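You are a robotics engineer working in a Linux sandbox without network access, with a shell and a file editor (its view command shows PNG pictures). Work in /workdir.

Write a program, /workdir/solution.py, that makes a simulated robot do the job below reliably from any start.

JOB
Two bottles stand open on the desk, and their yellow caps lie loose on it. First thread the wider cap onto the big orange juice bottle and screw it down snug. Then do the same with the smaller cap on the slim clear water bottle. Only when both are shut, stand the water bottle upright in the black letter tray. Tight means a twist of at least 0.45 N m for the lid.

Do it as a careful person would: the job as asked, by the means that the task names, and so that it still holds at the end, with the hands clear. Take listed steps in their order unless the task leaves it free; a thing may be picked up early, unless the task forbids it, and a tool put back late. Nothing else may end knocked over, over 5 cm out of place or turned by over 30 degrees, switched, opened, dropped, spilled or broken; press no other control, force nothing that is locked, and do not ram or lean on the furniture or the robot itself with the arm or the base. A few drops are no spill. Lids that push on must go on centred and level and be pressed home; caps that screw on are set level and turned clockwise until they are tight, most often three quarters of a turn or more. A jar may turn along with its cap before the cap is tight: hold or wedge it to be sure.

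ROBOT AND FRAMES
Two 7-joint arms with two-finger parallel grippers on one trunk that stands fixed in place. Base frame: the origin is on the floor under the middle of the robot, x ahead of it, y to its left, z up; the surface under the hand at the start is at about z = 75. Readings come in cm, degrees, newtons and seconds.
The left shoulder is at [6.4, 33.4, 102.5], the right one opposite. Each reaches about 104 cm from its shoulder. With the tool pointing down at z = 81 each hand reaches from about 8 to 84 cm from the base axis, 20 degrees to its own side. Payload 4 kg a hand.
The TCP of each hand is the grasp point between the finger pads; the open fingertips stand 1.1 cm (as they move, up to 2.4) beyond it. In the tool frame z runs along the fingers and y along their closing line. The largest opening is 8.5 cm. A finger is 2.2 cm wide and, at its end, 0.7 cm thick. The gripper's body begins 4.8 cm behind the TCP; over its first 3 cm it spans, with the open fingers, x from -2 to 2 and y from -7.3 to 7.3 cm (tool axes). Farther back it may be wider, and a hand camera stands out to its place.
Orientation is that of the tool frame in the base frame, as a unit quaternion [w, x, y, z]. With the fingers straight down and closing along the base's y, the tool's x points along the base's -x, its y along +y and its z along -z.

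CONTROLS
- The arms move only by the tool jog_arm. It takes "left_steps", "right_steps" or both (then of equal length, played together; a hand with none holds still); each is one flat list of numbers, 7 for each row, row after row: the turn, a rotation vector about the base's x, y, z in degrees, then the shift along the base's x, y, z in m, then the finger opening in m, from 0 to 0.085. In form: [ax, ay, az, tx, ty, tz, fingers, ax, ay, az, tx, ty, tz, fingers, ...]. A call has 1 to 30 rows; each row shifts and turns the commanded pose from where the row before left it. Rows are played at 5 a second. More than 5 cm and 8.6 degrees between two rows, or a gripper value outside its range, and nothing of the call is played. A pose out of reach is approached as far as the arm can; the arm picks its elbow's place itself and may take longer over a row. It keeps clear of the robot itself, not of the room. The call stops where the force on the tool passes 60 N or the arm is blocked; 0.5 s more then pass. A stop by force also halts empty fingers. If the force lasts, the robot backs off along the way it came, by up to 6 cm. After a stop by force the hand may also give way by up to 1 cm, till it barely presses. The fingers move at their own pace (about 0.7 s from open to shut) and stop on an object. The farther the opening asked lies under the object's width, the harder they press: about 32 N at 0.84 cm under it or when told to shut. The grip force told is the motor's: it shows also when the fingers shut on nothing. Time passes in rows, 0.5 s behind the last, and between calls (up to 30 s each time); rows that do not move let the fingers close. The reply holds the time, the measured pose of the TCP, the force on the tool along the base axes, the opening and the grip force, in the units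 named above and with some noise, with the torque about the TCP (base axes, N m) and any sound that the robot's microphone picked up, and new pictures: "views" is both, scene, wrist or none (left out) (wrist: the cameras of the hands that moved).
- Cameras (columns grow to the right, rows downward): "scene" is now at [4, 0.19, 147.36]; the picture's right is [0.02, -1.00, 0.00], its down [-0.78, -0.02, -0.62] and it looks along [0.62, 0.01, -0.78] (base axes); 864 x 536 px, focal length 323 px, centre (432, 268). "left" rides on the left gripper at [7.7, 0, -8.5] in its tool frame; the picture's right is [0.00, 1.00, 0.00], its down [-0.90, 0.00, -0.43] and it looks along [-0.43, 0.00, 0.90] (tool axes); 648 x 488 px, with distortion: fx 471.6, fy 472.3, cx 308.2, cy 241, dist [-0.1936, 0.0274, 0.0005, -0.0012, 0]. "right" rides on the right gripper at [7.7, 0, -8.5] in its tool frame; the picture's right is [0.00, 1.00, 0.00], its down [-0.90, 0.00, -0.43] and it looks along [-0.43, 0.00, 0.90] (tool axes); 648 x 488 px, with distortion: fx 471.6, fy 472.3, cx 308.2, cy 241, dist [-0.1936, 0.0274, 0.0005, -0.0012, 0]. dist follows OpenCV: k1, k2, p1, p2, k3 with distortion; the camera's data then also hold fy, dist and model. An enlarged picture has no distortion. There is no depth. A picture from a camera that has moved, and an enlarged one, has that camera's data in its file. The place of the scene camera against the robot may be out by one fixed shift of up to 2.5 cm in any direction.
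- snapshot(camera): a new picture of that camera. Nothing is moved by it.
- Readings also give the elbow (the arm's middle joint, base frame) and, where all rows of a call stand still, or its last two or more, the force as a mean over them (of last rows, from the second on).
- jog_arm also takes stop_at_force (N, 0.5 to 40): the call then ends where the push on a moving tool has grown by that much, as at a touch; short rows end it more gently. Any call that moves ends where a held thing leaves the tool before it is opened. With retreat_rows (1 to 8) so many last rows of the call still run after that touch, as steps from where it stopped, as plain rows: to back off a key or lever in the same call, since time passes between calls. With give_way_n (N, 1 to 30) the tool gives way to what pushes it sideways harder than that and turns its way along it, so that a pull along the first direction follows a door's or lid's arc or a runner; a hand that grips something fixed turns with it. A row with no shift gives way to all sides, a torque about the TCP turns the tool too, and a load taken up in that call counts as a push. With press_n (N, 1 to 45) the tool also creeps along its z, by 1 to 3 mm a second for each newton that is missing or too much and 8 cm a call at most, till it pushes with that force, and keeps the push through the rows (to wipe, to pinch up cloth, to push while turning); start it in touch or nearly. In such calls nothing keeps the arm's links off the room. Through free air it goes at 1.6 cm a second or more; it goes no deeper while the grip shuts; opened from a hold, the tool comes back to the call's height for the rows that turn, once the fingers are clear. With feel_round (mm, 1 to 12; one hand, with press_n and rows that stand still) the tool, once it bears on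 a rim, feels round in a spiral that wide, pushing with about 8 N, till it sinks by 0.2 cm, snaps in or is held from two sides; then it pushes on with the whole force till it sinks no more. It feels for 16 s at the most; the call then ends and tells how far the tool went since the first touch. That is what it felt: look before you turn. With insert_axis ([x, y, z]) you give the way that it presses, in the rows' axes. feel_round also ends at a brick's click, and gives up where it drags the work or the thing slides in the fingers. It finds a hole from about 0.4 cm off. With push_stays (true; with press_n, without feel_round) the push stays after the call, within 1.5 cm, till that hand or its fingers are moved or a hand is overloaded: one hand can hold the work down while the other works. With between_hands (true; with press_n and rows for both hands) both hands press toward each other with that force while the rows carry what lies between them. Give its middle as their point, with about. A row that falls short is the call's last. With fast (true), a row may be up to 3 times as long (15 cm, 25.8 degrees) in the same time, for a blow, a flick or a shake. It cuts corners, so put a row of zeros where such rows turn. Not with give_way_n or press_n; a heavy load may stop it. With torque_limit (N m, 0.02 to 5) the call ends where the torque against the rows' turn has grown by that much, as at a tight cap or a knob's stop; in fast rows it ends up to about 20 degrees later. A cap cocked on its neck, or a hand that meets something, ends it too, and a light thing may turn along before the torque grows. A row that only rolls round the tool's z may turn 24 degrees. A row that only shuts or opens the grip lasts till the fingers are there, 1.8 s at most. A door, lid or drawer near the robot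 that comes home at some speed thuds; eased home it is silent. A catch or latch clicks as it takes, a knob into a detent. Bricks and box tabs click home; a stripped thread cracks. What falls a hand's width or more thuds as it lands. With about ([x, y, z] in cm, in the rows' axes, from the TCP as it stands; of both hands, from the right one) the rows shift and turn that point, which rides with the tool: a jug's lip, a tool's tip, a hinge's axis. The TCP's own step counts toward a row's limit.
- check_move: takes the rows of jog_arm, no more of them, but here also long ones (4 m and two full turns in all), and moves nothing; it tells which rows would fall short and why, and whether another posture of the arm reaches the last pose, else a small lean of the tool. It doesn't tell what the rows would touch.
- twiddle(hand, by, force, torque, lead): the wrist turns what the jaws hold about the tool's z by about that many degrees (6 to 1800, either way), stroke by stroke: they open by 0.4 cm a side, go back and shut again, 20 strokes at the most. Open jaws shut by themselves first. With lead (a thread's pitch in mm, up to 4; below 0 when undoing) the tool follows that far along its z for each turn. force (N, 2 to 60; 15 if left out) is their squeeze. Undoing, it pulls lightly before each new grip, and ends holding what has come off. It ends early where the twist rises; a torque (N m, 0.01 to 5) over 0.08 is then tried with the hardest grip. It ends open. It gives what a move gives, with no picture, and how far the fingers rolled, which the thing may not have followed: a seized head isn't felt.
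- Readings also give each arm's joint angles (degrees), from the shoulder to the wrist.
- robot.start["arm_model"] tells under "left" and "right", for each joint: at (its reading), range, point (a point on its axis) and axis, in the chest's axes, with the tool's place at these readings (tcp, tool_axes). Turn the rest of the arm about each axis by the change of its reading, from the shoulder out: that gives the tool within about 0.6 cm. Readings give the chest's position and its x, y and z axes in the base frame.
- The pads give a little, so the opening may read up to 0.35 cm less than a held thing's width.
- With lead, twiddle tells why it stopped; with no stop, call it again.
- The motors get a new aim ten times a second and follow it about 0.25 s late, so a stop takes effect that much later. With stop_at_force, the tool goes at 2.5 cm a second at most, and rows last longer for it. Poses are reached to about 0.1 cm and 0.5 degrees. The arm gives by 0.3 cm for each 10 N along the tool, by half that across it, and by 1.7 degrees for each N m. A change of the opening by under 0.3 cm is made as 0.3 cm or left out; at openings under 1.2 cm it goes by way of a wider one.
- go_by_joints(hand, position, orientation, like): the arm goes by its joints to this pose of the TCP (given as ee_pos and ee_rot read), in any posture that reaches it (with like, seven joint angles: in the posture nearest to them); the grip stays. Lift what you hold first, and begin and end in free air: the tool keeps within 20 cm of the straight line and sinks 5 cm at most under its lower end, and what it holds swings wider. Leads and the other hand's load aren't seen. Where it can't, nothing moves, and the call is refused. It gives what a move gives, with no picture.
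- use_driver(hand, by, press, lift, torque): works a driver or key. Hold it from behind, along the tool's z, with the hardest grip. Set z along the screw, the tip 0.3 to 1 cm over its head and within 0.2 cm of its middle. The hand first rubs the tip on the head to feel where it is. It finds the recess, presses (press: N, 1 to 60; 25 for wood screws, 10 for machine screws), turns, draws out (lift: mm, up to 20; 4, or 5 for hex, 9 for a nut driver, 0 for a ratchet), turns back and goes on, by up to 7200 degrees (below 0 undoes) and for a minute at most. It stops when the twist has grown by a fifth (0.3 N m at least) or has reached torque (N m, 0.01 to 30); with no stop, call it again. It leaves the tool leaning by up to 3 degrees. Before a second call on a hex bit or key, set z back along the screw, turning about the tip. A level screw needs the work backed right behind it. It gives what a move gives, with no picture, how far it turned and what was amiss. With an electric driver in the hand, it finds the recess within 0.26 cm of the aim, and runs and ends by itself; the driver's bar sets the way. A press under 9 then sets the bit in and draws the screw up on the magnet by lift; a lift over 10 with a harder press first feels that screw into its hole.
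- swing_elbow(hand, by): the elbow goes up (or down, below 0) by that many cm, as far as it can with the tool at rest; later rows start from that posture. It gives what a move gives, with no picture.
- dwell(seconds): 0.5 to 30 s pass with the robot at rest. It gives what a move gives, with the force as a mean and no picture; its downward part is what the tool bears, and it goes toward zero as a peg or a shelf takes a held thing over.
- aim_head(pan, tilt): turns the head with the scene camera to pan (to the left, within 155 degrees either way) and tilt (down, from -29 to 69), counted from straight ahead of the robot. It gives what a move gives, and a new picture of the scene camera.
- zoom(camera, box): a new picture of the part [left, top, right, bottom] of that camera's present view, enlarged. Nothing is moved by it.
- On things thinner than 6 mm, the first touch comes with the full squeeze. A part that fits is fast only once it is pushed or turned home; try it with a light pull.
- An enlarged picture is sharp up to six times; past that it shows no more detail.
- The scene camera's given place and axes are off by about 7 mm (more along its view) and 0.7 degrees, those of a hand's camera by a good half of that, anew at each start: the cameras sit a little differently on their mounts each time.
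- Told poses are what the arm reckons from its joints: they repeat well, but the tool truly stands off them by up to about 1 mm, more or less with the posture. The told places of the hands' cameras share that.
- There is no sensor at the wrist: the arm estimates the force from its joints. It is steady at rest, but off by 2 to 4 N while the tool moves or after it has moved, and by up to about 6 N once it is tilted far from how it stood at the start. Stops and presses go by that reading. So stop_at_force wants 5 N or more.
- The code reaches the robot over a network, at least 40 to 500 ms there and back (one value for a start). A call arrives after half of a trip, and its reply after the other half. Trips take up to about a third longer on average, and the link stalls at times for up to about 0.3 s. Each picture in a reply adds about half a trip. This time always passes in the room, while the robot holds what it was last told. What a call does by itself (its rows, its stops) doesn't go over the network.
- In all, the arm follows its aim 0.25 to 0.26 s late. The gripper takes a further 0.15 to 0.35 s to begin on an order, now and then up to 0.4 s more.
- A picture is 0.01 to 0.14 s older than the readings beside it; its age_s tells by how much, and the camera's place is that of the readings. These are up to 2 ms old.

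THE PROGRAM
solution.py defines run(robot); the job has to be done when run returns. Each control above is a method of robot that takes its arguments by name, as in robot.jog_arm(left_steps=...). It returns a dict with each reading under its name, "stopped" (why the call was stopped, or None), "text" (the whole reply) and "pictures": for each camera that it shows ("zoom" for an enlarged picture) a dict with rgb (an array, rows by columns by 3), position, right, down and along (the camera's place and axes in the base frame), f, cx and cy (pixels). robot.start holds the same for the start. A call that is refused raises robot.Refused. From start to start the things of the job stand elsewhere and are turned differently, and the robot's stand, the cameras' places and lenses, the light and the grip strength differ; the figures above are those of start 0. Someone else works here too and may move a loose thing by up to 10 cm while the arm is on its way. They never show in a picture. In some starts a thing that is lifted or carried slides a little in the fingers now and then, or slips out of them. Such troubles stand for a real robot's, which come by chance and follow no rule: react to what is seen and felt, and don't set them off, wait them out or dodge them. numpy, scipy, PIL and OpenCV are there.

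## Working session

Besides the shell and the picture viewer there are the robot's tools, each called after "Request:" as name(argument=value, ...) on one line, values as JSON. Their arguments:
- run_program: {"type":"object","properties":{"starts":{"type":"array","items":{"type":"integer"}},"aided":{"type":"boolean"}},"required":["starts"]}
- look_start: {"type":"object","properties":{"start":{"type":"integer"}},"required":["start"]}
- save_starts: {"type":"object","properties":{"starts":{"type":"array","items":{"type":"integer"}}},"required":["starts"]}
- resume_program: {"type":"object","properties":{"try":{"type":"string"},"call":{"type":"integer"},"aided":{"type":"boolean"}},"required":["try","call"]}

Start 0 reads:
clock: 0.0
left_ee_pos: [36.89, 7.56, 117.35]
left_ee_rot: [0.001, -0.001, 1.0, -0.001]
left_wrist_force: [0.0, 0.0, 0.0]
left_wrist_torque: [0.0, 0.0, 0.0]
left_finger_gap: 8.51
left_grasp_force: 0.1
left_joint angles: [40.9, 12.1, 2.2, 69.3, -0.5, 98.5, 141.1]
left_elbow: [13.01, 27.59, 143.61]
right_ee_pos: [45.47, -35.47, 111.64]
right_ee_rot: [0.001, 0.0, 1.0, 0.0]
right_wrist_force: [0.0, 0.0, 0.0]
right_wrist_torque: [0.0, 0.0, 0.0]
right_finger_gap: 8.51
right_grasp_force: 0.1
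right_joint angles: [49.0, 21.2, 77.9, 82.7, -20.8, 92.4, -152.9]
right_elbow: [17.2, -21.71, 141.51]
chest position: [-0.01, 0.02, 102.48]
chest axes: [[1.0, 0.0004, 0.0], [-0.0004, 1.0, 0.0], [0.0, 0.0, 1.0]]
head pan, tilt: [1.1, 51.7]
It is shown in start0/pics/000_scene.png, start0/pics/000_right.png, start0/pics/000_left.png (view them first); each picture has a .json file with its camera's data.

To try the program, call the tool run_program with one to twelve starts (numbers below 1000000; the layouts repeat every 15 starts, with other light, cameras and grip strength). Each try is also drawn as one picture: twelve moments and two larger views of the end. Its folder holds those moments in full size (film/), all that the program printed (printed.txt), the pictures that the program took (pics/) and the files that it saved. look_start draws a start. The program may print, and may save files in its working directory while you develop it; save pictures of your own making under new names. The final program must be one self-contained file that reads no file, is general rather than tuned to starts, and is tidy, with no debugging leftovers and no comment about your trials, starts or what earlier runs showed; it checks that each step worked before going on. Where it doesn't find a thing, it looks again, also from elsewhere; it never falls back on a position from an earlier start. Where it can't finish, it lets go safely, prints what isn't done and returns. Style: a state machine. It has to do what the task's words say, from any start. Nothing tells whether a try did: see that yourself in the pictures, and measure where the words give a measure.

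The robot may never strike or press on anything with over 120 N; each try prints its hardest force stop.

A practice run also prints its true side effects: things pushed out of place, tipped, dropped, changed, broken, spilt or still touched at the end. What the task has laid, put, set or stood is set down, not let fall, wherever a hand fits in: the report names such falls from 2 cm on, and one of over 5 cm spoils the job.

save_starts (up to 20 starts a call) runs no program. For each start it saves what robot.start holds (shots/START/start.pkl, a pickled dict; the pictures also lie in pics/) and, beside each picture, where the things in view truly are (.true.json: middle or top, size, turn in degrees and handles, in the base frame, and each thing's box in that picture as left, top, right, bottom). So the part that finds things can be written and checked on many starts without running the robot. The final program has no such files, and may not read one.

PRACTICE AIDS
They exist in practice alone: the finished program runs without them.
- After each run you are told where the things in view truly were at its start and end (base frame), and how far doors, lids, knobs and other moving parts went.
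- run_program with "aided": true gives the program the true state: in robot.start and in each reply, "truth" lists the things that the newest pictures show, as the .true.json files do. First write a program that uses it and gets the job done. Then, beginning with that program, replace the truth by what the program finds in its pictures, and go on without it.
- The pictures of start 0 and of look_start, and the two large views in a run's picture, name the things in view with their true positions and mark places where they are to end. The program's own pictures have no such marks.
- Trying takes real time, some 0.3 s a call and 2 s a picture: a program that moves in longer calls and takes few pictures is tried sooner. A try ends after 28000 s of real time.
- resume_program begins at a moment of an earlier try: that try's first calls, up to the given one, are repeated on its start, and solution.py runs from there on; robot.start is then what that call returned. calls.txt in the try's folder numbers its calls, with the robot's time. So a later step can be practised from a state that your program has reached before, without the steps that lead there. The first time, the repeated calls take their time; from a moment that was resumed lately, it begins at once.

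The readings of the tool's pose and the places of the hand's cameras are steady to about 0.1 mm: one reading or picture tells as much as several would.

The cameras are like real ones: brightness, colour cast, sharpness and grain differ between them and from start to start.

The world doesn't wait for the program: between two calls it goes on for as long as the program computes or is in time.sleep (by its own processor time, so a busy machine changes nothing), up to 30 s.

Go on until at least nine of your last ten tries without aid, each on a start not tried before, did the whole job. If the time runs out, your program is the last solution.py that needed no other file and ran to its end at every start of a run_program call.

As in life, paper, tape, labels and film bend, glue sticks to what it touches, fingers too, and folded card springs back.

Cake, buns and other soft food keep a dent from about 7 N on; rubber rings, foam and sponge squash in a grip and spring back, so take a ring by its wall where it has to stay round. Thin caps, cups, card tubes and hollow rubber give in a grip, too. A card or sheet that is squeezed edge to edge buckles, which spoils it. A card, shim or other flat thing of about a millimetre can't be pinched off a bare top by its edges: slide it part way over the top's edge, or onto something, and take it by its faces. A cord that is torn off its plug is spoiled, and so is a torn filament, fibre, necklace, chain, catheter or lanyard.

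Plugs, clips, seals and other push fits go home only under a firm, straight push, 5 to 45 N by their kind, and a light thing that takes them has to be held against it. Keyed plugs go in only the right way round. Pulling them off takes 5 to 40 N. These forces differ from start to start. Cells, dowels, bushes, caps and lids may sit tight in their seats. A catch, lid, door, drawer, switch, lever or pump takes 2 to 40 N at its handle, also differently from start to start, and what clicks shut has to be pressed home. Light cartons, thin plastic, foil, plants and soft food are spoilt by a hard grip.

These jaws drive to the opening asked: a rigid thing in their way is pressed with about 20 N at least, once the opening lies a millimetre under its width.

```bash
cd /workdir; ls -laR . | head -50; cat start0/pics/*.json; nproc; free -g; python3 -c "import cv2, scipy, numpy; print(cv2.__version__, scipy.__version__, numpy.__version__)"
```

```text
.:
total 16
drwxr-xr-x  4 agent agent 4096 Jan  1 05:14 .
drwxr-xr-x 22 root  root  4096 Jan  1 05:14 ..
drwxr-xr-x  2 agent agent 4096 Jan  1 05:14 pics
drwxr-xr-x  3 agent agent 4096 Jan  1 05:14 start0

./pics:
total 8
drwxr-xr-x 2 agent agent 4096 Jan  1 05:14 .
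drwxr-xr-x 4 agent agent 4096 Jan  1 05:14 ..

./start0:
total 12
drwxr-xr-x 3 agent agent 4096 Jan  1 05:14 .
drwxr-xr-x 4 agent agent 4096 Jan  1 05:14 ..
drwxr-xr-x 2 agent agent 4096 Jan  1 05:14 pics

./start0/pics:
total 1416
drwxr-xr-x 2 agent agent   4096 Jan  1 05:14 .
drwxr-xr-x 3 agent agent   4096 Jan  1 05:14 ..
-rw-r--r-- 1 agent agent    272 Jan  1  1970 000_left.json
-rw-r--r-- 1 agent agent 403582 Jan  1  1970 000_left.png
-rw-r--r-- 1 agent agent    268 Jan  1  1970 000_right.json
-rw-r--r-- 1 agent agent 358314 Jan  1  1970 000_right.png
-rw-r--r-- 1 agent agent    191 Jan  1  1970 000_scene.json
-rw-r--r-- 1 agent agent 660678 Jan  1  1970 000_scene.png
{"position": [29.24, 7.47, 125.85], "right": [-0.0029, 1.0, -0.0012], "down": [0.9025, 0.0032, 0.4308], "along": [0.4308, 0.0002, -0.9025], "f": 471.6, "cx": 308.2, "cy": 241.0, "fy": 472.3, "dist": [-0.1936, 0.0274, 0.0005, -0.0012, 0], "model": "radial", "age_s": 0.109}{"position": [37.7, -35.6, 120.11], "right": [-0.0019, 1.0, 0.0], "down": [0.9025, 0.0016, 0.4308], "along": [0.4308, 0.0008, -0.9025], "f": 471.6, "cx": 308.2, "cy": 241.0, "fy": 472.3, "dist": [-0.1936, 0.0274, 0.0005, -0.0012, 0], "model": "radial", "age_s": 0.117}{"position": [4.0, 0.19, 147.36], "right": [0.0198, -0.9998, 0.0], "down": [-0.7844, -0.0156, -0.6201], "along": [0.62, 0.0123, -0.7845], "f": 322.8, "cx": 432.0, "cy": 268.0, "age_s": 0.112}2
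               total        used        free      shared  buff/cache   available
Mem:               3           0           3           0           0           3
Swap:              0           0           0
4.12.0 1.16.1 2.3.5
```

View /workdir/start0/pics/000_scene.png

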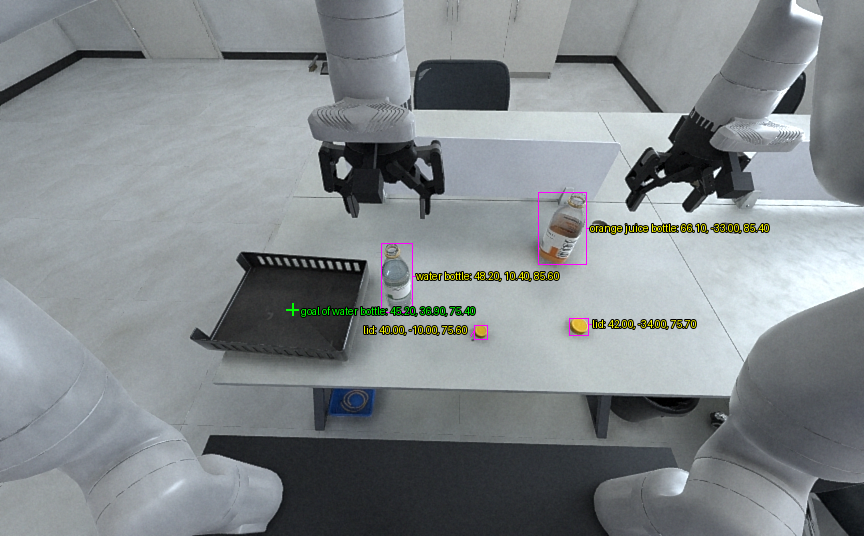

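View /workdir/start0/pics/000_right.png

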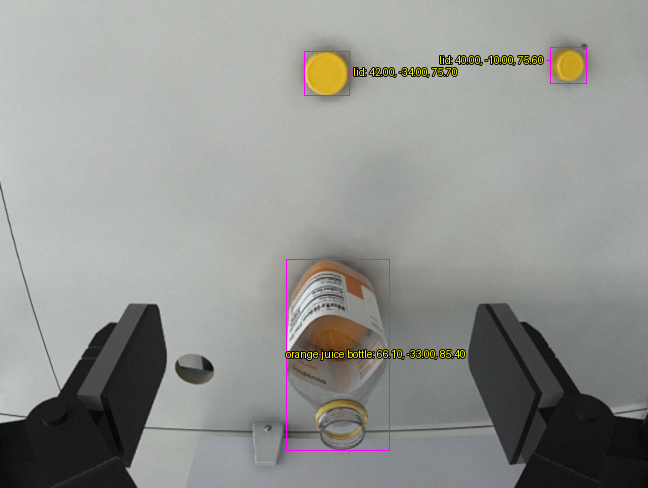

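View /workdir/start0/pics/000_left.png

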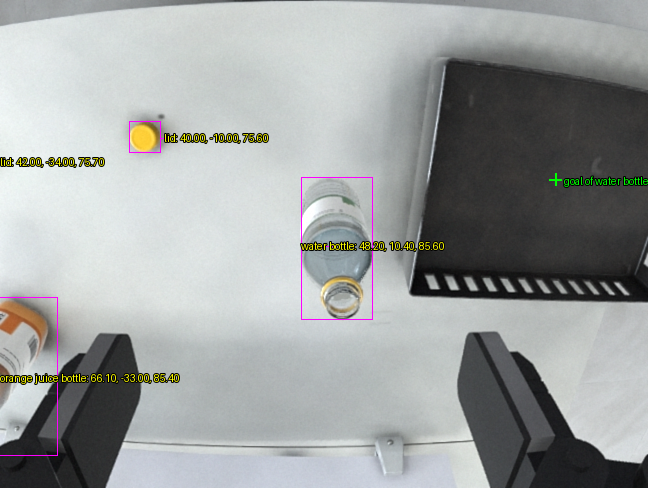

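Request:
save_starts(starts=[0,1,2,3,4,5,6,7,8,9,10,11,12,13,14,15,16,17,18,19])

```text
shots/0: start.pkl, pics/000_scene.true.json, pics/000_right.true.json, pics/000_left.true.json
shots/1: start.pkl, pics/000_scene.true.json, pics/000_right.true.json, pics/000_left.true.json
shots/2: start.pkl, pics/000_scene.true.json, pics/000_right.true.json, pics/000_left.true.json
shots/3: start.pkl, pics/000_scene.true.json, pics/000_right.true.json, pics/000_left.true.json
shots/4: start.pkl, pics/000_scene.true.json, pics/000_right.true.json, pics/000_left.true.json
shots/5: start.pkl, pics/000_scene.true.json, pics/000_right.true.json, pics/000_left.true.json
shots/6: start.pkl, pics/000_scene.true.json, pics/000_right.true.json, pics/000_left.true.json
shots/7: start.pkl, pics/000_scene.true.json, pics/000_right.true.json, pics/000_left.true.json
shots/8: start.pkl, pics/000_scene.true.json, pics/000_right.true.json, pics/000_left.true.json
shots/9: start.pkl, pics/000_scene.true.json, pics/000_right.true.json, pics/000_left.true.json
shots/10: start.pkl, pics/000_scene.true.json, pics/000_right.true.json, pics/000_left.true.json
shots/11: start.pkl, pics/000_scene.true.json, pics/000_right.true.json, pics/000_left.true.json
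shots/12: start.pkl, pics/000_scene.true.json, pics/000_right.true.json, pics/000_left.true.json
shots/13: start.pkl, pics/000_scene.true.json, pics/000_right.true.json, pics/000_left.true.json
shots/14: start.pkl, pics/000_scene.true.json, pics/000_right.true.json, pics/000_left.true.json
shots/15: start.pkl, pics/000_scene.true.json, pics/000_right.true.json, pics/000_left.true.json
shots/16: start.pkl, pics/000_scene.true.json, pics/000_right.true.json, pics/000_left.true.json
shots/17: start.pkl, pics/000_scene.true.json, pics/000_right.true.json, pics/000_left.true.json
shots/18: start.pkl, pics/000_scene.true.json, pics/000_right.true.json, pics/000_left.true.json
shots/19: start.pkl, pics/000_scene.true.json, pics/000_right.true.json, pics/000_left.true.json
```

```bash
cd /workdir; ls shots/0 shots/0/pics; cat shots/0/pics/000_scene.true.json; echo; python3 -c "
import pickle
s=pickle.load(open('shots/0/start.pkl','rb'))
for k,v in s.items():
    if k=='pictures':
        for c,p in v.items(): print(c,{a:(b if a!='rgb' else b.shape) for a,b in p.items()})
    else: print(k,':',v)
"
```

```text
shots/0:
pics
start.pkl

shots/0/pics:
000_left.json
000_left.png
000_left.true.json
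000_right.json
000_right.png
000_right.true.json
000_scene.json
000_scene.png
000_scene.true.json
{"time_s": 0.0, "things": [{"name": "orange juice bottle", "centre": [66.1, -33.0, 85.4], "size": [8.2, 8.2, 20.8], "yaw": 60.0, "tilt": 0, "foot_top_z": [75.0, 95.8], "box": [538, 192, 586, 264]}, {"name": "water bottle", "centre": [48.2, 10.4, 85.6], "size": [6.4, 6.4, 21.3], "yaw": 63.0, "tilt": 0, "foot_top_z": [75.0, 96.3], "box": [381, 243, 412, 312]}, {"name": "letter tray", "top": [45.2, 36.9, 75.4], "size": [24.0, 33.0], "yaw": 176.0}, {"name": "lid", "centre": [42.0, -34.0, 75.7], "size": [4.1, 4.1, 1.5], "yaw": 90.0, "tilt": 0, "foot_top_z": [75.0, 76.5], "box": [569, 318, 588, 335]}, {"name": "lid", "centre": [40.0, -10.0, 75.6], "size": [3.2, 3.2, 1.3], "yaw": 90.0, "tilt": 0, "foot_top_z": [75.0, 76.3], "box": [474, 325, 487, 339]}]}
stopped : None
text : clock: 0.0
left_ee_pos: [36.89, 7.56, 117.35]
left_ee_rot: [0.001, -0.001, 1.0, -0.001]
left_wrist_force: [0.0, 0.0, 0.0]
left_wrist_torque: [0.0, 0.0, 0.0]
left_finger_gap: 8.51
left_grasp_force: 0.1
left_joint angles: [40.9, 12.1, 2.2, 69.3, -0.5, 98.5, 141.1]
left_elbow: [13.01, 27.59, 143.61]
right_ee_pos: [45.47, -35.47, 111.64]
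right_ee_rot: [0.001, 0.0, 1.0, 0.0]
right_wrist_force: [0.0, 0.0, 0.0]
right_wrist_torque: [0.0, 0.0, 0.0]
right_finger_gap: 8.51
right_grasp_force: 0.1
right_joint angles: [49.0, 21.2, 77.9, 82.7, -20.8, 92.4, -152.9]
right_elbow: [17.2, -21.71, 141.51]
chest position: [-0.01, 0.02, 102.48]
chest axes: [[1.0, 0.0004, 0.0], [-0.0004, 1.0, 0.0], [0.0, 0.0, 1.0]]
head pan, tilt: [1.1, 51.7]
clock : 0.0
left_ee_pos : [36.89, 7.56, 117.35]
left_ee_rot : [0.001, -0.001, 1.0, -0.001]
left_wrist_force : [0.0, 0.0, 0.0]
left_wrist_torque : [0.0, 0.0, 0.0]
left_finger_gap : 8.51
left_grasp_force : 0.1
left_joint angles : [40.9, 12.1, 2.2, 69.3, -0.5, 98.5, 141.1]
left_elbow : [13.01, 27.59, 143.61]
right_ee_pos : [45.47, -35.47, 111.64]
right_ee_rot : [0.001, 0.0, 1.0, 0.0]
right_wrist_force : [0.0, 0.0, 0.0]
right_wrist_torque : [0.0, 0.0, 0.0]
right_finger_gap : 8.51
right_grasp_force : 0.1
right_joint angles : [49.0, 21.2, 77.9, 82.7, -20.8, 92.4, -152.9]
right_elbow : [17.2, -21.71, 141.51]
chest position : [-0.01, 0.02, 102.48]
chest axes : [[1.0, 0.0004, 0.0], [-0.0004, 1.0, 0.0], [0.0, 0.0, 1.0]]
head pan, tilt : [1.1, 51.7]
scene {'position': array([  4.  ,   0.19, 147.36]), 'right': array([ 0.0198, -0.9998,  0.    ]), 'down': array([-0.7844, -0.0156, -0.6201]), 'along': array([ 0.62  ,  0.0123, -0.7845]), 'f': 322.8, 'cx': 432.0, 'cy': 268.0, 'age_s': 0.112, 'rgb': (536, 864, 3)}
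right {'position': array([ 37.7 , -35.6 , 120.11]), 'right': array([-0.0019,  1.    ,  0.    ]), 'down': array([0.9025, 0.0016, 0.4308]), 'along': array([ 4.308e-01,  8.000e-04, -9.025e-01]), 'f': 471.6, 'cx': 308.2, 'cy': 241.0, 'fy': 472.3, 'dist': array([-0.1936,  0.0274,  0.0005, -0.0012,  0.    ]), 'model': 'radial', 'age_s': 0.117, 'rgb': (488, 648, 3)}
left {'position': array([ 29.24,   7.47, 125.85]), 'right': array([-0.0029,  1.    , -0.0012]), 'down': array([0.9025, 0.0032, 0.4308]), 'along': array([ 4.308e-01,  2.000e-04, -9.025e-01]), 'f': 471.6, 'cx': 308.2, 'cy': 241.0, 'fy': 472.3, 'dist': array([-0.1936,  0.0274,  0.0005, -0.0012,  0.    ]), 'model': 'radial', 'age_s': 0.109, 'rgb': (488, 648, 3)}
arm_model : {'left': {'at': [40.92, 12.12, 2.19, 69.31, -0.46, 98.48, 141.09], 'range': [[-175.0, 175.0], [-126.0, 126.0], [-175.0, 175.0], [2.0, 145.0], [-175.0, 175.0], [-117.0, 117.0], [-175.0, 175.0]], 'point': [[6.0, 33.0, -12.84], [6.35, 33.41, 0.0], [10.11, 30.99, 20.57], [13.05, 27.6, 41.13], [28.7, 14.18, 44.24], [36.84, 7.59, 45.82], [36.86, 7.56, 29.07]], 'axis': [[0.0, 0.0, -1.0], [0.655, 0.7556, 0.0], [0.1586, -0.1375, 0.9777], [0.6263, 0.7795, 0.008], [0.7701, -0.6203, 0.1492], [0.6273, 0.7788, 0.0001], [0.0015, -0.001, -1.0]], 'slides': [False, False, False, False, False, False, False], 'tcp': [36.88, 7.55, 14.87], 'tool_axes': [[-1.0, -0.001, -0.0015], [-0.001, 1.0, -0.001], [0.0015, -0.001, -1.0]]}, 'right': {'at': [49.03, 21.22, 77.89, 82.75, -20.79, 92.35, -152.91], 'range': [[-175.0, 175.0], [-126.0, 126.0], [-175.0, 175.0], [2.0, 145.0], [-175.0, 175.0], [-117.0, 117.0], [-175.0, 175.0]], 'point': [[6.0, -33.0, -12.84], [6.41, -33.35, 0.0], [11.88, -28.02, 19.61], [17.15, -21.75, 39.0], [35.97, -30.7, 39.66], [45.4, -35.51, 40.11], [45.44, -35.49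, 23.36]], 'axis': [[0.0, 0.0, 1.0], [-0.7551, 0.6556, 0.0], [-0.2373, -0.2733, -0.9322], [0.4392, 0.8258, -0.3538], [-0.8895, 0.4549, -0.0424], [0.4553, 0.8903, 0.0009], [-0.0016, -0.0002, 1.0]], 'slides': [False, False, False, False, False, False, False], 'tcp': [45.46, -35.48, 9.16], 'tool_axes': [[-1.0, -0.0002, -0.0016], [-0.0002, 1.0, 0.0002], [0.0016, 0.0002, -1.0]]}}
```

```bash
cd /workdir; python3 -c "
import pickle,json
from PIL import Image
for i in range(20):
    s=pickle.load(open(f'shots/{i}/start.pkl','rb'))
    T={}
    for c in ['scene','left','right']:
        for t in json.load(open(f'shots/{i}/pics/000_{c}.true.json'))['things']:
            T.setdefault((t['name'],tuple(t['size'])),t)
    print(i,s['left_ee_pos'],s['right_ee_pos'],s['head pan, tilt'],s['chest position'],s['chest axes'][0], s['pictures']['scene']['position'], s['pictures']['scene']['f'])
    for k,t in T.items(): print('    ',t['name'],t.get('centre',t.get('top')),t['size'],t['yaw'],t.get('tilt'),t.get('foot_top_z'))
for k in range(0,20,6):
    im=Image.new('RGB',(864*2,536*3))
    for j in range(6):
        if k+j<20: im.paste(Image.open(f'shots/{k+j}/pics/000_scene.png'),(864*(j%2),536*(j//2)))
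    im.save(f'pics/m{k}.png')
"
```

```text
0 [36.89, 7.56, 117.35] [45.47, -35.47, 111.64] [1.1, 51.7] [-0.01, 0.02, 102.48] [1.0, 0.0004, 0.0] [  4.     0.19 147.36] 322.8
     orange juice bottle [66.1, -33.0, 85.4] [8.2, 8.2, 20.8] 60.0 0 [75.0, 95.8]
     water bottle [48.2, 10.4, 85.6] [6.4, 6.4, 21.3] 63.0 0 [75.0, 96.3]
     letter tray [45.2, 36.9, 75.4] [24.0, 33.0] 176.0 None None
     lid [42.0, -34.0, 75.7] [4.1, 4.1, 1.5] 90.0 0 [75.0, 76.5]
     lid [40.0, -10.0, 75.6] [3.2, 3.2, 1.3] 90.0 0 [75.0, 76.3]
1 [37.12, 6.16, 113.84] [40.22, -22.26, 111.51] [26.4, 68.2] [-0.01, 0.02, 102.48] [1.0, 0.0004, 0.0] [  0.58   3.07 144.98] 349.3
     orange juice bottle [27.3, -19.9, 85.4] [8.2, 8.2, 20.8] 20.0 0 [75.0, 95.8]
     water bottle [48.9, 6.2, 85.6] [6.4, 6.4, 21.3] 19.0 0 [75.0, 96.3]
     letter tray [37.9, 33.9, 75.4] [24.0, 33.0] 136.0 None None
     lid [37.0, -29.0, 75.7] [4.1, 4.1, 1.5] 90.0 0 [75.0, 76.5]
     lid [35.0, -5.0, 75.6] [3.2, 3.2, 1.3] 90.0 0 [75.0, 76.3]
2 [44.48, 11.41, 107.4] [37.42, -26.74, 116.28] [13.1, 57.2] [-0.0, 0.01, 102.48] [1.0, 0.0004, 0.0] [  2.95   1.99 146.48] 395.5
     orange juice bottle [46.5, -17.1, 85.4] [8.2, 8.2, 20.8] -67.0 0 [75.0, 95.8]
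     water bottle [67.1, -0.6, 85.6] [6.4, 6.4, 21.3] 97.0 0 [75.0, 96.3]
     letter tray [59.9, 24.0, 75.4] [24.0, 33.0] -115.0 None None
     lid [40.0, -5.0, 75.6] [3.2, 3.2, 1.3] 90.0 0 [75.0, 76.3]
     letter tray [59.9, 24.0, 78.2] [25.5, 34.5, 6.5] -115.0 0 [75.0, 81.5]
     lid [42.0, -29.0, 75.7] [4.1, 4.1, 1.5] 90.0 0 [75.0, 76.5]
3 [44.86, 9.91, 109.85] [40.97, -20.89, 111.45] [14.6, 56.9] [0.01, -0.0, 102.49] [1.0, 0.0004, 0.0] [  2.93   2.21 146.53] 322.6
     orange juice bottle [59.1, -36.9, 85.4] [8.2, 8.2, 20.8] 178.0 0 [75.0, 95.8]
     water bottle [73.8, 5.0, 85.6] [6.4, 6.4, 21.3] -173.0 0 [75.0, 96.3]
     letter tray [43.2, 36.9, 75.4] [24.0, 33.0] -35.0 None None
     lid [42.0, -24.0, 75.7] [4.1, 4.1, 1.5] 90.0 0 [75.0, 76.5]
     lid [40.0, 0.0, 75.6] [3.2, 3.2, 1.3] 90.0 0 [75.0, 76.3]
     letter tray [43.2, 36.9, 78.2] [25.5, 34.5, 6.5] -35.0 0 [75.0, 81.5]
4 [45.48, 6.97, 107.41] [43.63, -41.93, 113.08] [-19.7, 65.7] [-0.01, -0.0, 102.48] [1.0, 0.0, 0.0] [  1.32  -2.48 145.28] 323.8
     orange juice bottle [44.8, -41.7, 85.4] [8.2, 8.2, 20.8] -157.0 0 [75.0, 95.8]
     water bottle [35.5, 3.1, 85.6] [6.4, 6.4, 21.3] -116.0 0 [75.0, 96.3]
     letter tray [57.8, 19.8, 75.4] [24.0, 33.0] -177.0 None None
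     lid [40.0, -5.0, 75.6] [3.2, 3.2, 1.3] 90.0 0 [75.0, 76.3]
     letter tray [57.8, 19.8, 78.2] [25.5, 34.5, 6.5] -177.0 0 [75.0, 81.5]
     lid [42.0, -29.0, 75.7] [4.1, 4.1, 1.5] 90.0 0 [75.0, 76.5]
5 [36.42, 9.18, 114.43] [41.25, -20.29, 112.15] [12.5, 59.1] [0.01, -0.01, 102.47] [1.0, 0.0004, 0.0] [  2.68   1.84 146.2 ] 441.2
     orange juice bottle [47.5, -18.6, 85.4] [8.2, 8.2, 20.8] -78.0 0 [75.0, 95.8]
     water bottle [68.8, 12.8, 85.6] [6.4, 6.4, 21.3] 172.0 0 [75.0, 96.3]
     letter tray [38.0, 30.3, 75.4] [24.0, 33.0] -131.0 None None
     lid [37.0, -29.0, 75.7] [4.1, 4.1, 1.5] 90.0 0 [75.0, 76.5]
     lid [35.0, -5.0, 75.6] [3.2, 3.2, 1.3] 90.0 0 [75.0, 76.3]
     letter tray [38.0, 30.3, 78.2] [25.5, 34.5, 6.5] -131.0 0 [75.0, 81.5]
6 [44.89, 9.96, 107.39] [45.45, -29.84, 110.73] [8.4, 50.7] [-0.01, -0.0, 102.47] [1.0, 0.0004, 0.0] [  4.02   1.43 147.53] 425.4
     orange juice bottle [53.4, -26.3, 85.4] [8.2, 8.2, 20.8] -46.0 0 [75.0, 95.8]
     water bottle [62.6, 6.6, 85.6] [6.4, 6.4, 21.3] 127.0 0 [75.0, 96.3]
     letter tray [60.8, 36.4, 75.4] [24.0, 33.0] -148.0 None None
     lid [40.0, 0.0, 75.6] [3.2, 3.2, 1.3] 90.0 0 [75.0, 76.3]
     lid [42.0, -24.0, 75.7] [4.1, 4.1, 1.5] 90.0 0 [75.0, 76.5]
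     letter tray [60.8, 36.4, 78.2] [25.5, 34.5, 6.5] -148.0 0 [75.0, 81.5]
7 [34.39, 15.4, 118.04] [34.94, -14.01, 119.03] [11.5, 58.8] [-0.01, -0.0, 102.47] [1.0, 0.0004, 0.0] [  2.75   1.71 146.25] 358.5
     orange juice bottle [49.5, 1.5, 85.4] [8.2, 8.2, 20.8] -151.0 0 [75.0, 95.8]
     water bottle [60.6, 4.3, 85.6] [6.4, 6.4, 21.3] -81.0 0 [75.0, 96.3]
     letter tray [56.3, 35.5, 75.4] [24.0, 33.0] 157.0 None None
     lid [35.0, -5.0, 75.6] [3.2, 3.2, 1.3] 90.0 0 [75.0, 76.3]
8 [35.69, 11.87, 116.32] [39.08, -24.11, 113.98] [2.6, 57.4] [0.0, 0.0, 102.47] [1.0, 0.0004, 0.0] [  3.13   0.4  146.45] 375.2
     orange juice bottle [63.0, -27.2, 85.4] [8.2, 8.2, 20.8] -12.0 0 [75.0, 95.8]
     water bottle [45.9, 6.2, 85.6] [6.4, 6.4, 21.3] 167.0 0 [75.0, 96.3]
     letter tray [49.1, 37.5, 75.4] [24.0, 33.0] 89.0 None None
     lid [42.0, -34.0, 75.7] [4.1, 4.1, 1.5] 90.0 0 [75.0, 76.5]
     lid [40.0, -10.0, 75.6] [3.2, 3.2, 1.3] 90.0 0 [75.0, 76.3]
9 [44.66, 11.17, 113.47] [46.28, -28.5, 109.88] [8.8, 50.5] [-0.02, 0.01, 102.49] [1.0, 0.0004, 0.0] [  4.06   1.49 147.58] 358.4
     orange juice bottle [72.7, -30.8, 85.4] [8.2, 8.2, 20.8] 157.0 0 [75.0, 95.8]
     water bottle [68.7, 9.7, 85.6] [6.4, 6.4, 21.3] -116.0 0 [75.0, 96.3]
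     letter tray [61.4, 36.3, 75.4] [24.0, 33.0] 78.0 None None
     lid [47.0, -29.0, 75.7] [4.1, 4.1, 1.5] 90.0 0 [75.0, 76.5]
     lid [45.0, -5.0, 75.6] [3.2, 3.2, 1.3] 90.0 0 [75.0, 76.3]
10 [42.92, 16.46, 113.15] [35.73, -11.58, 115.19] [12.0, 57.2] [-0.0, -0.01, 102.49] [1.0, 0.0, 0.0] [  2.98   1.83 146.49] 382.3
     orange juice bottle [42.8, -6.7, 85.4] [8.2, 8.2, 20.8] 164.0 0 [75.0, 95.8]
     water bottle [30.4, 7.7, 85.6] [6.4, 6.4, 21.3] -71.0 0 [75.0, 96.3]
     letter tray [38.2, 39.5, 75.4] [24.0, 33.0] 55.0 None None
     lid [35.0, -5.0, 75.6] [3.2, 3.2, 1.3] 90.0 0 [75.0, 76.3]
     lid [37.0, -29.0, 75.7] [4.1, 4.1, 1.5] 90.0 0 [75.0, 76.5]
     letter tray [38.2, 39.5, 78.2] [25.5, 34.5, 6.5] 55.0 0 [75.0, 81.5]
11 [45.53, 6.57, 114.05] [35.29, -29.48, 116.56] [3.0, 51.6] [-0.01, 0.01, 102.49] [1.0, 0.0004, 0.0] [  4.     0.5  147.39] 415.2
     orange juice bottle [46.0, -35.1, 85.4] [8.2, 8.2, 20.8] 122.0 0 [75.0, 95.8]
     water bottle [47.6, -2.7, 85.6] [6.4, 6.4, 21.3] -16.0 0 [75.0, 96.3]
     letter tray [48.4, 38.0, 75.4] [24.0, 33.0] 87.0 None None
     lid [37.0, -34.0, 75.7] [4.1, 4.1, 1.5] 90.0 0 [75.0, 76.5]
     lid [35.0, -10.0, 75.6] [3.2, 3.2, 1.3] 90.0 0 [75.0, 76.3]
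12 [45.84, 2.89, 118.56] [43.67, -32.3, 112.58] [3.3, 54.2] [0.02, 0.02, 102.47] [1.0, 0.0004, 0.0] [  3.62   0.53 146.95] 357.8
     orange juice bottle [50.4, -30.6, 85.4] [8.2, 8.2, 20.8] 134.0 0 [75.0, 95.8]
     water bottle [60.5, -5.6, 85.6] [6.4, 6.4, 21.3] -144.0 0 [75.0, 96.3]
     letter tray [59.3, 26.4, 75.4] [24.0, 33.0] 129.0 None None
     lid [37.0, -34.0, 75.7] [4.1, 4.1, 1.5] 90.0 0 [75.0, 76.5]
     lid [35.0, -10.0, 75.6] [3.2, 3.2, 1.3] 90.0 0 [75.0, 76.3]
13 [43.17, 16.03, 111.41] [41.06, -20.74, 116.32] [0.9, 52.1] [0.0, -0.02, 102.49] [1.0, 0.0, 0.0] [  3.93   0.16 147.3 ] 358.4
     orange juice bottle [78.2, -6.3, 85.4] [8.2, 8.2, 20.8] 135.0 0 [75.0, 95.8]
     water bottle [67.1, 14.3, 85.6] [6.4, 6.4, 21.3] 12.0 0 [75.0, 96.3]
     letter tray [37.3, 27.3, 75.4] [24.0, 33.0] -7.0 None None
     letter tray [37.3, 27.3, 78.2] [25.5, 34.5, 6.5] -7.0 0 [75.0, 81.5]
     lid [37.0, -29.0, 75.7] [4.1, 4.1, 1.5] 90.0 0 [75.0, 76.5]
     lid [35.0, -5.0, 75.6] [3.2, 3.2, 1.3] 90.0 0 [75.0, 76.3]
14 [35.83, 11.54, 114.44] [33.99, -15.96, 116.69] [12.2, 45.5] [-0.03, 0.0, 102.49] [1.0, 0.0, 0.0] [  4.58   2.2  148.45] 418.0
     orange juice bottle [61.2, -29.3, 85.4] [8.2, 8.2, 20.8] 129.0 0 [75.0, 95.8]
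     water bottle [60.1, 12.1, 85.6] [6.4, 6.4, 21.3] 61.0 0 [75.0, 96.3]
     letter tray [56.0, 34.8, 75.4] [24.0, 33.0] 100.0 None None
     lid [35.0, -5.0, 75.6] [3.2, 3.2, 1.3] 90.0 0 [75.0, 76.3]
     lid [37.0, -29.0, 75.7] [4.1, 4.1, 1.5] 90.0 0 [75.0, 76.5]
15 [36.87, 7.4, 118.54] [27.15, -60.95, 118.41] [3.2, 58.3] [-0.0, 0.0, 102.47] [1.0, 0.0004, 0.0] [  2.98   0.49 146.31] 388.2
     orange juice bottle [66.1, -33.0, 85.4] [8.2, 8.2, 20.8] 60.0 0 [75.0, 95.8]
     water bottle [48.2, 10.4, 85.6] [6.4, 6.4, 21.3] 63.0 0 [75.0, 96.3]
     letter tray [45.2, 36.9, 75.4] [24.0, 33.0] 176.0 None None
16 [44.26, 12.42, 112.15] [37.03, -27.24, 118.86] [20.3, 64.3] [0.01, -0.0, 102.47] [1.0, 0.0004, 0.0] [  1.51   2.63 145.46] 394.3
     orange juice bottle [27.3, -19.9, 85.4] [8.2, 8.2, 20.8] 20.0 0 [75.0, 95.8]
     water bottle [48.9, 6.2, 85.6] [6.4, 6.4, 21.3] 19.0 0 [75.0, 96.3]
     letter tray [37.9, 33.9, 75.4] [24.0, 33.0] 136.0 None None
     lid [35.0, -5.0, 75.6] [3.2, 3.2, 1.3] 90.0 0 [75.0, 76.3]
     letter tray [37.9, 33.9, 78.2] [25.5, 34.5, 6.5] 136.0 0 [75.0, 81.5]
     lid [37.0, -29.0, 75.7] [4.1, 4.1, 1.5] 90.0 0 [75.0, 76.5]
17 [35.74, 11.88, 116.92] [44.45, -31.2, 109.56] [20.8, 58.9] [0.01, 0.02, 102.47] [1.0, 0.0004, 0.0] [  2.34   3.03 146.22] 332.9
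     orange juice bottle [46.5, -17.1, 85.4] [8.2, 8.2, 20.8] -67.0 0 [75.0, 95.8]
     water bottle [67.1, -0.6, 85.6] [6.4, 6.4, 21.3] 97.0 0 [75.0, 96.3]
     letter tray [59.9, 24.0, 75.4] [24.0, 33.0] -115.0 None None
     lid [42.0, -29.0, 75.7] [4.1, 4.1, 1.5] 90.0 0 [75.0, 76.5]
     lid [40.0, -5.0, 75.6] [3.2, 3.2, 1.3] 90.0 0 [75.0, 76.3]
18 [36.83, 7.77, 117.35] [40.51, -21.84, 114.95] [3.9, 48.6] [0.01, 0.01, 102.48] [1.0, 0.0004, 0.0] [  4.4    0.67 147.89] 382.6
     orange juice bottle [59.1, -36.9, 85.4] [8.2, 8.2, 20.8] 178.0 0 [75.0, 95.8]
     water bottle [73.8, 5.0, 85.6] [6.4, 6.4, 21.3] -173.0 0 [75.0, 96.3]
     letter tray [43.2, 36.9, 75.4] [24.0, 33.0] -35.0 None None
     lid [42.0, -24.0, 75.7] [4.1, 4.1, 1.5] 90.0 0 [75.0, 76.5]
     lid [40.0, 0.0, 75.6] [3.2, 3.2, 1.3] 90.0 0 [75.0, 76.3]
19 [54.25, 3.68, 107.45] [33.03, -32.05, 120.21] [-15.1, 52.7] [0.0, -0.01, 102.48] [1.0, 0.0004, 0.0] [  3.53  -2.46 147.2 ] 421.0
     orange juice bottle [44.8, -41.7, 85.4] [8.2, 8.2, 20.8] -157.0 0 [75.0, 95.8]
     water bottle [35.5, 3.1, 85.6] [6.4, 6.4, 21.3] -116.0 0 [75.0, 96.3]
     letter tray [57.8, 19.8, 75.4] [24.0, 33.0] -177.0 None None
     letter tray [57.8, 19.8, 78.2] [25.5, 34.5, 6.5] -177.0 0 [75.0, 81.5]
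     lid [40.0, -5.0, 75.6] [3.2, 3.2, 1.3] 90.0 0 [75.0, 76.3]
```

View /workdir/pics/m0.png

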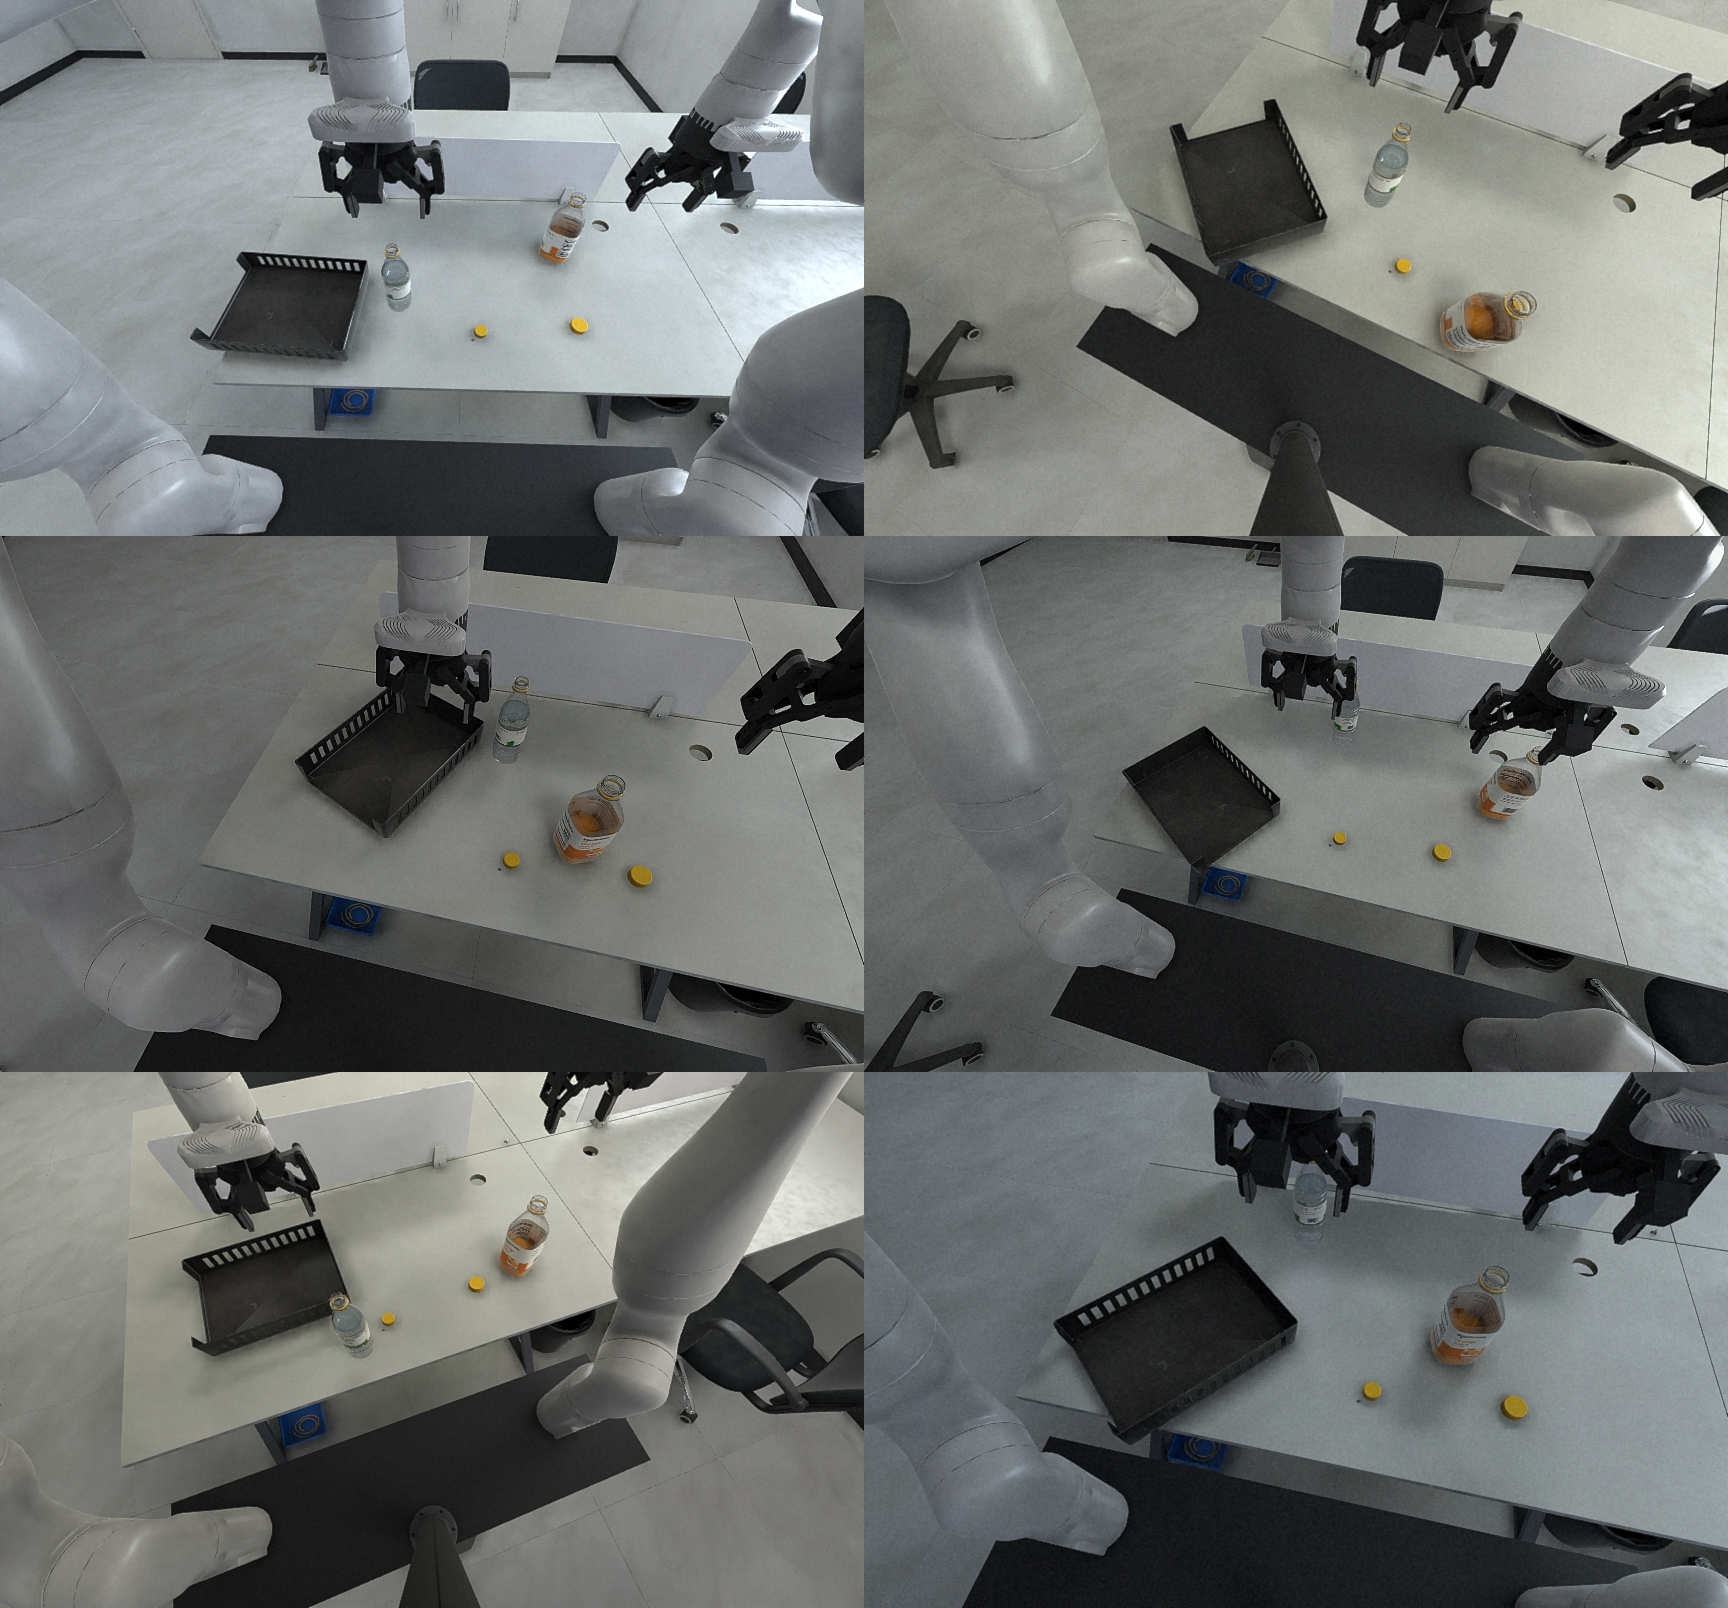

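View /workdir/pics/m6.png

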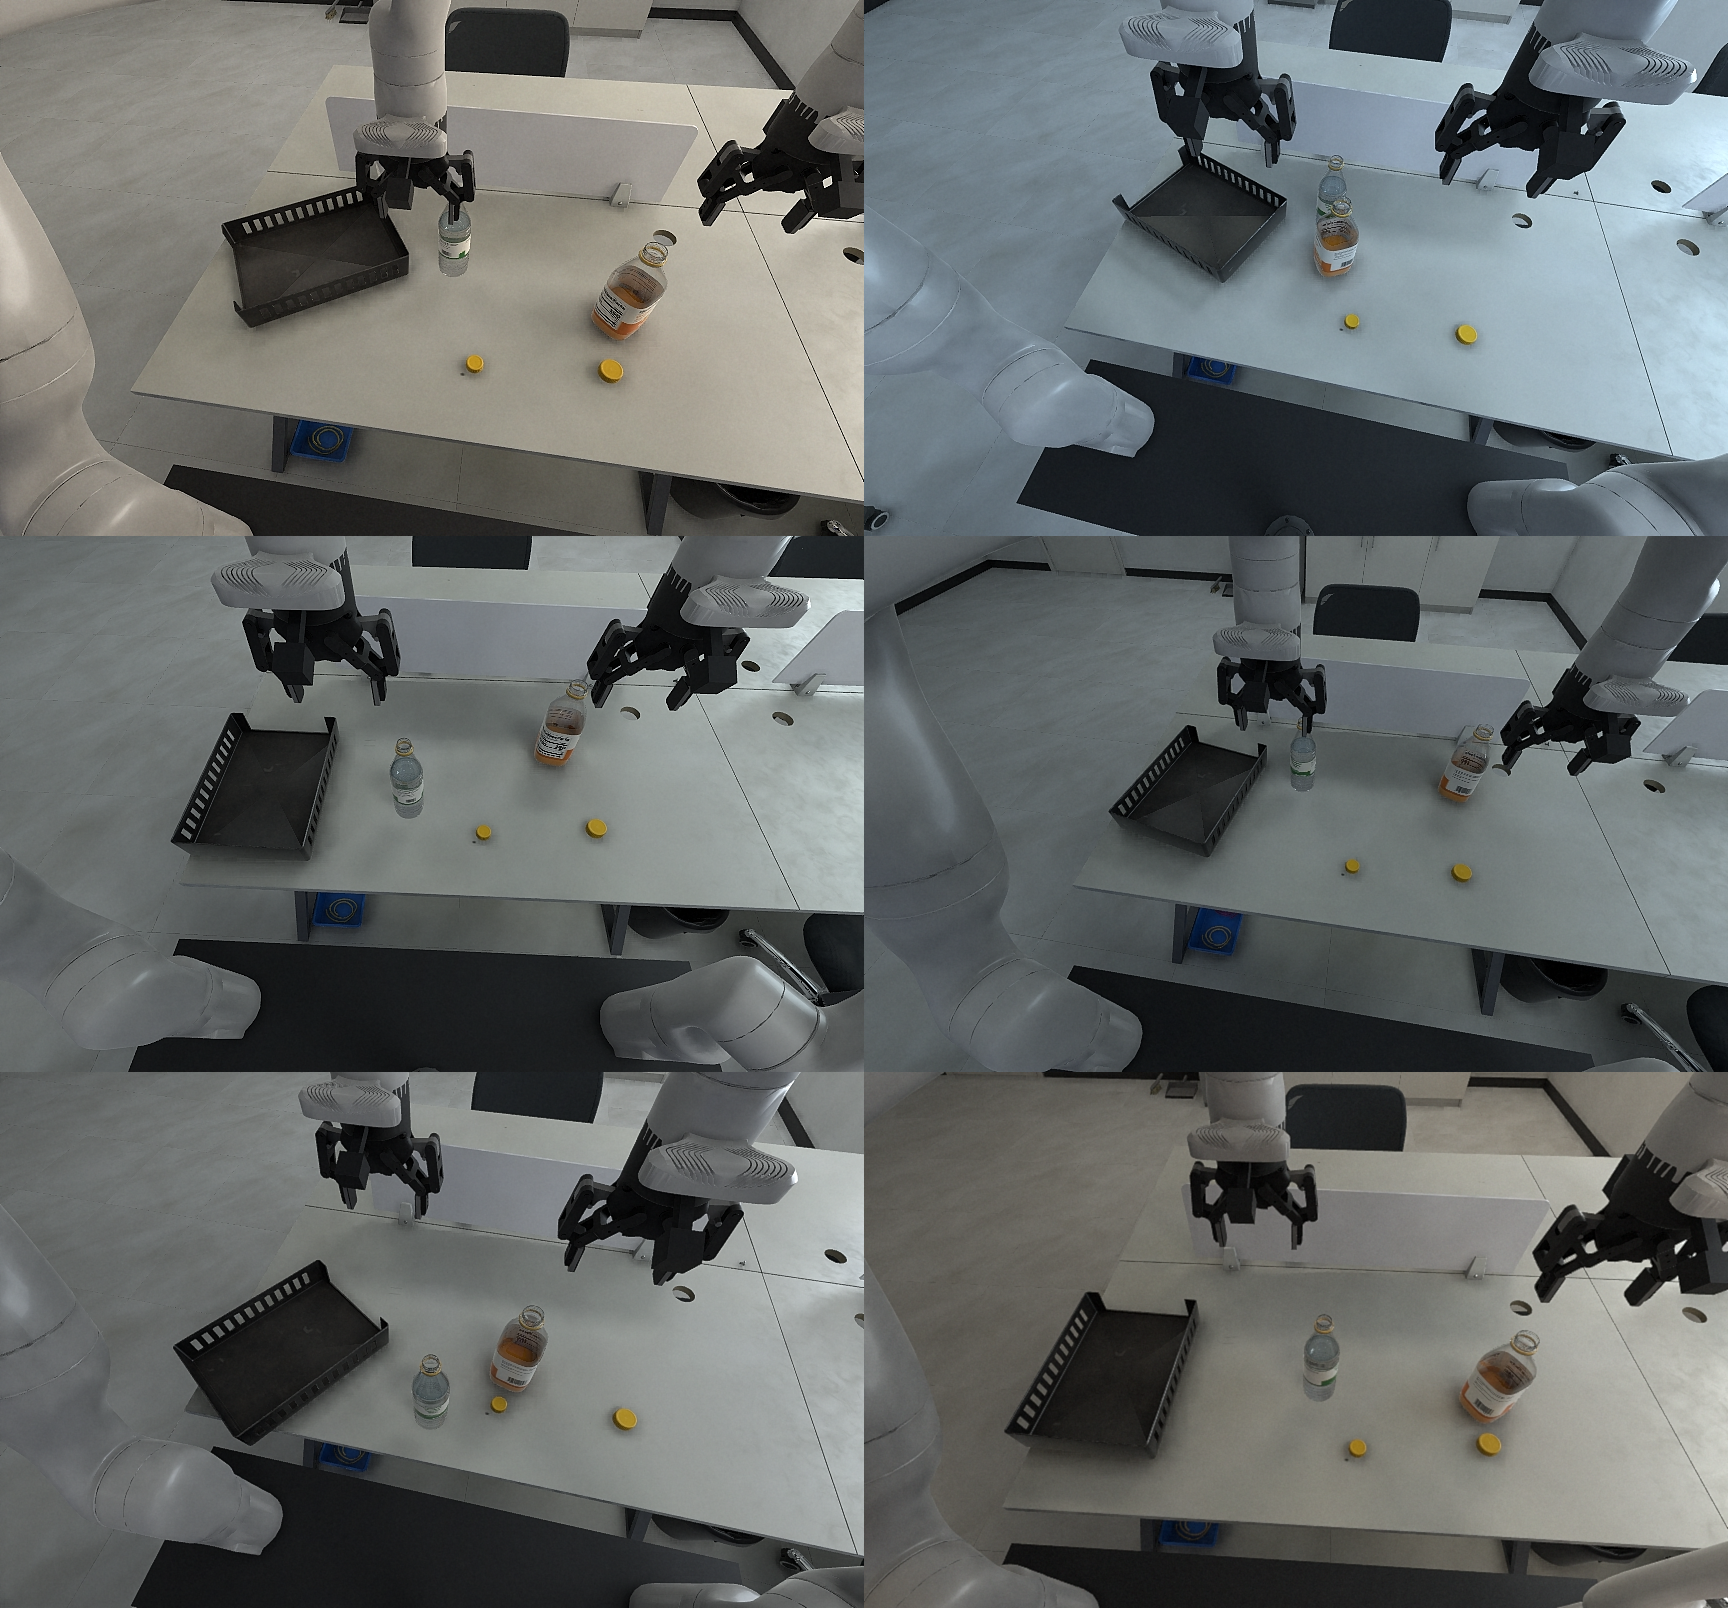

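```bash
cd /workdir; python3 -c "
import pickle,json
from PIL import Image
ims=[]
for i in range(20):
    for c in ['scene','left','right']:
        im=Image.open(f'shots/{i}/pics/000_{c}.png')
        for t in json.load(open(f'shots/{i}/pics/000_{c}.true.json'))['things']:
            if 'orange' in t['name'] and c!='scene':
                b=t['box']; 
                if b[0]>2 and b[1]>2 and b[2]<646 and b[3]<486:
                    cx=(b[0]+b[2])//2; cy=(b[1]+b[3])//2
                    ims.append(im.crop((cx-130,cy-130,cx+130,cy+130)).resize((400,400),Image.LANCZOS)); print(i,c,t['yaw'])
o=Image.new('RGB',(1600,1200))
for j,im in enumerate(ims[:12]): o.paste(im,(400*(j%4),400*(j//4)))
o.save('pics/oj.png')
"
```

```text
0 right 60.0
2 right -67.0
3 right 178.0Traceback (most recent call last):
  File "<string>", line 10, in <module>
    b=t['box'];
      ~^^^^^^^
KeyError: 'box'
```

View /workdir/pics/oj.png

```text
The path /workdir/pics/oj.png does not exist. Please provide a valid path.
```

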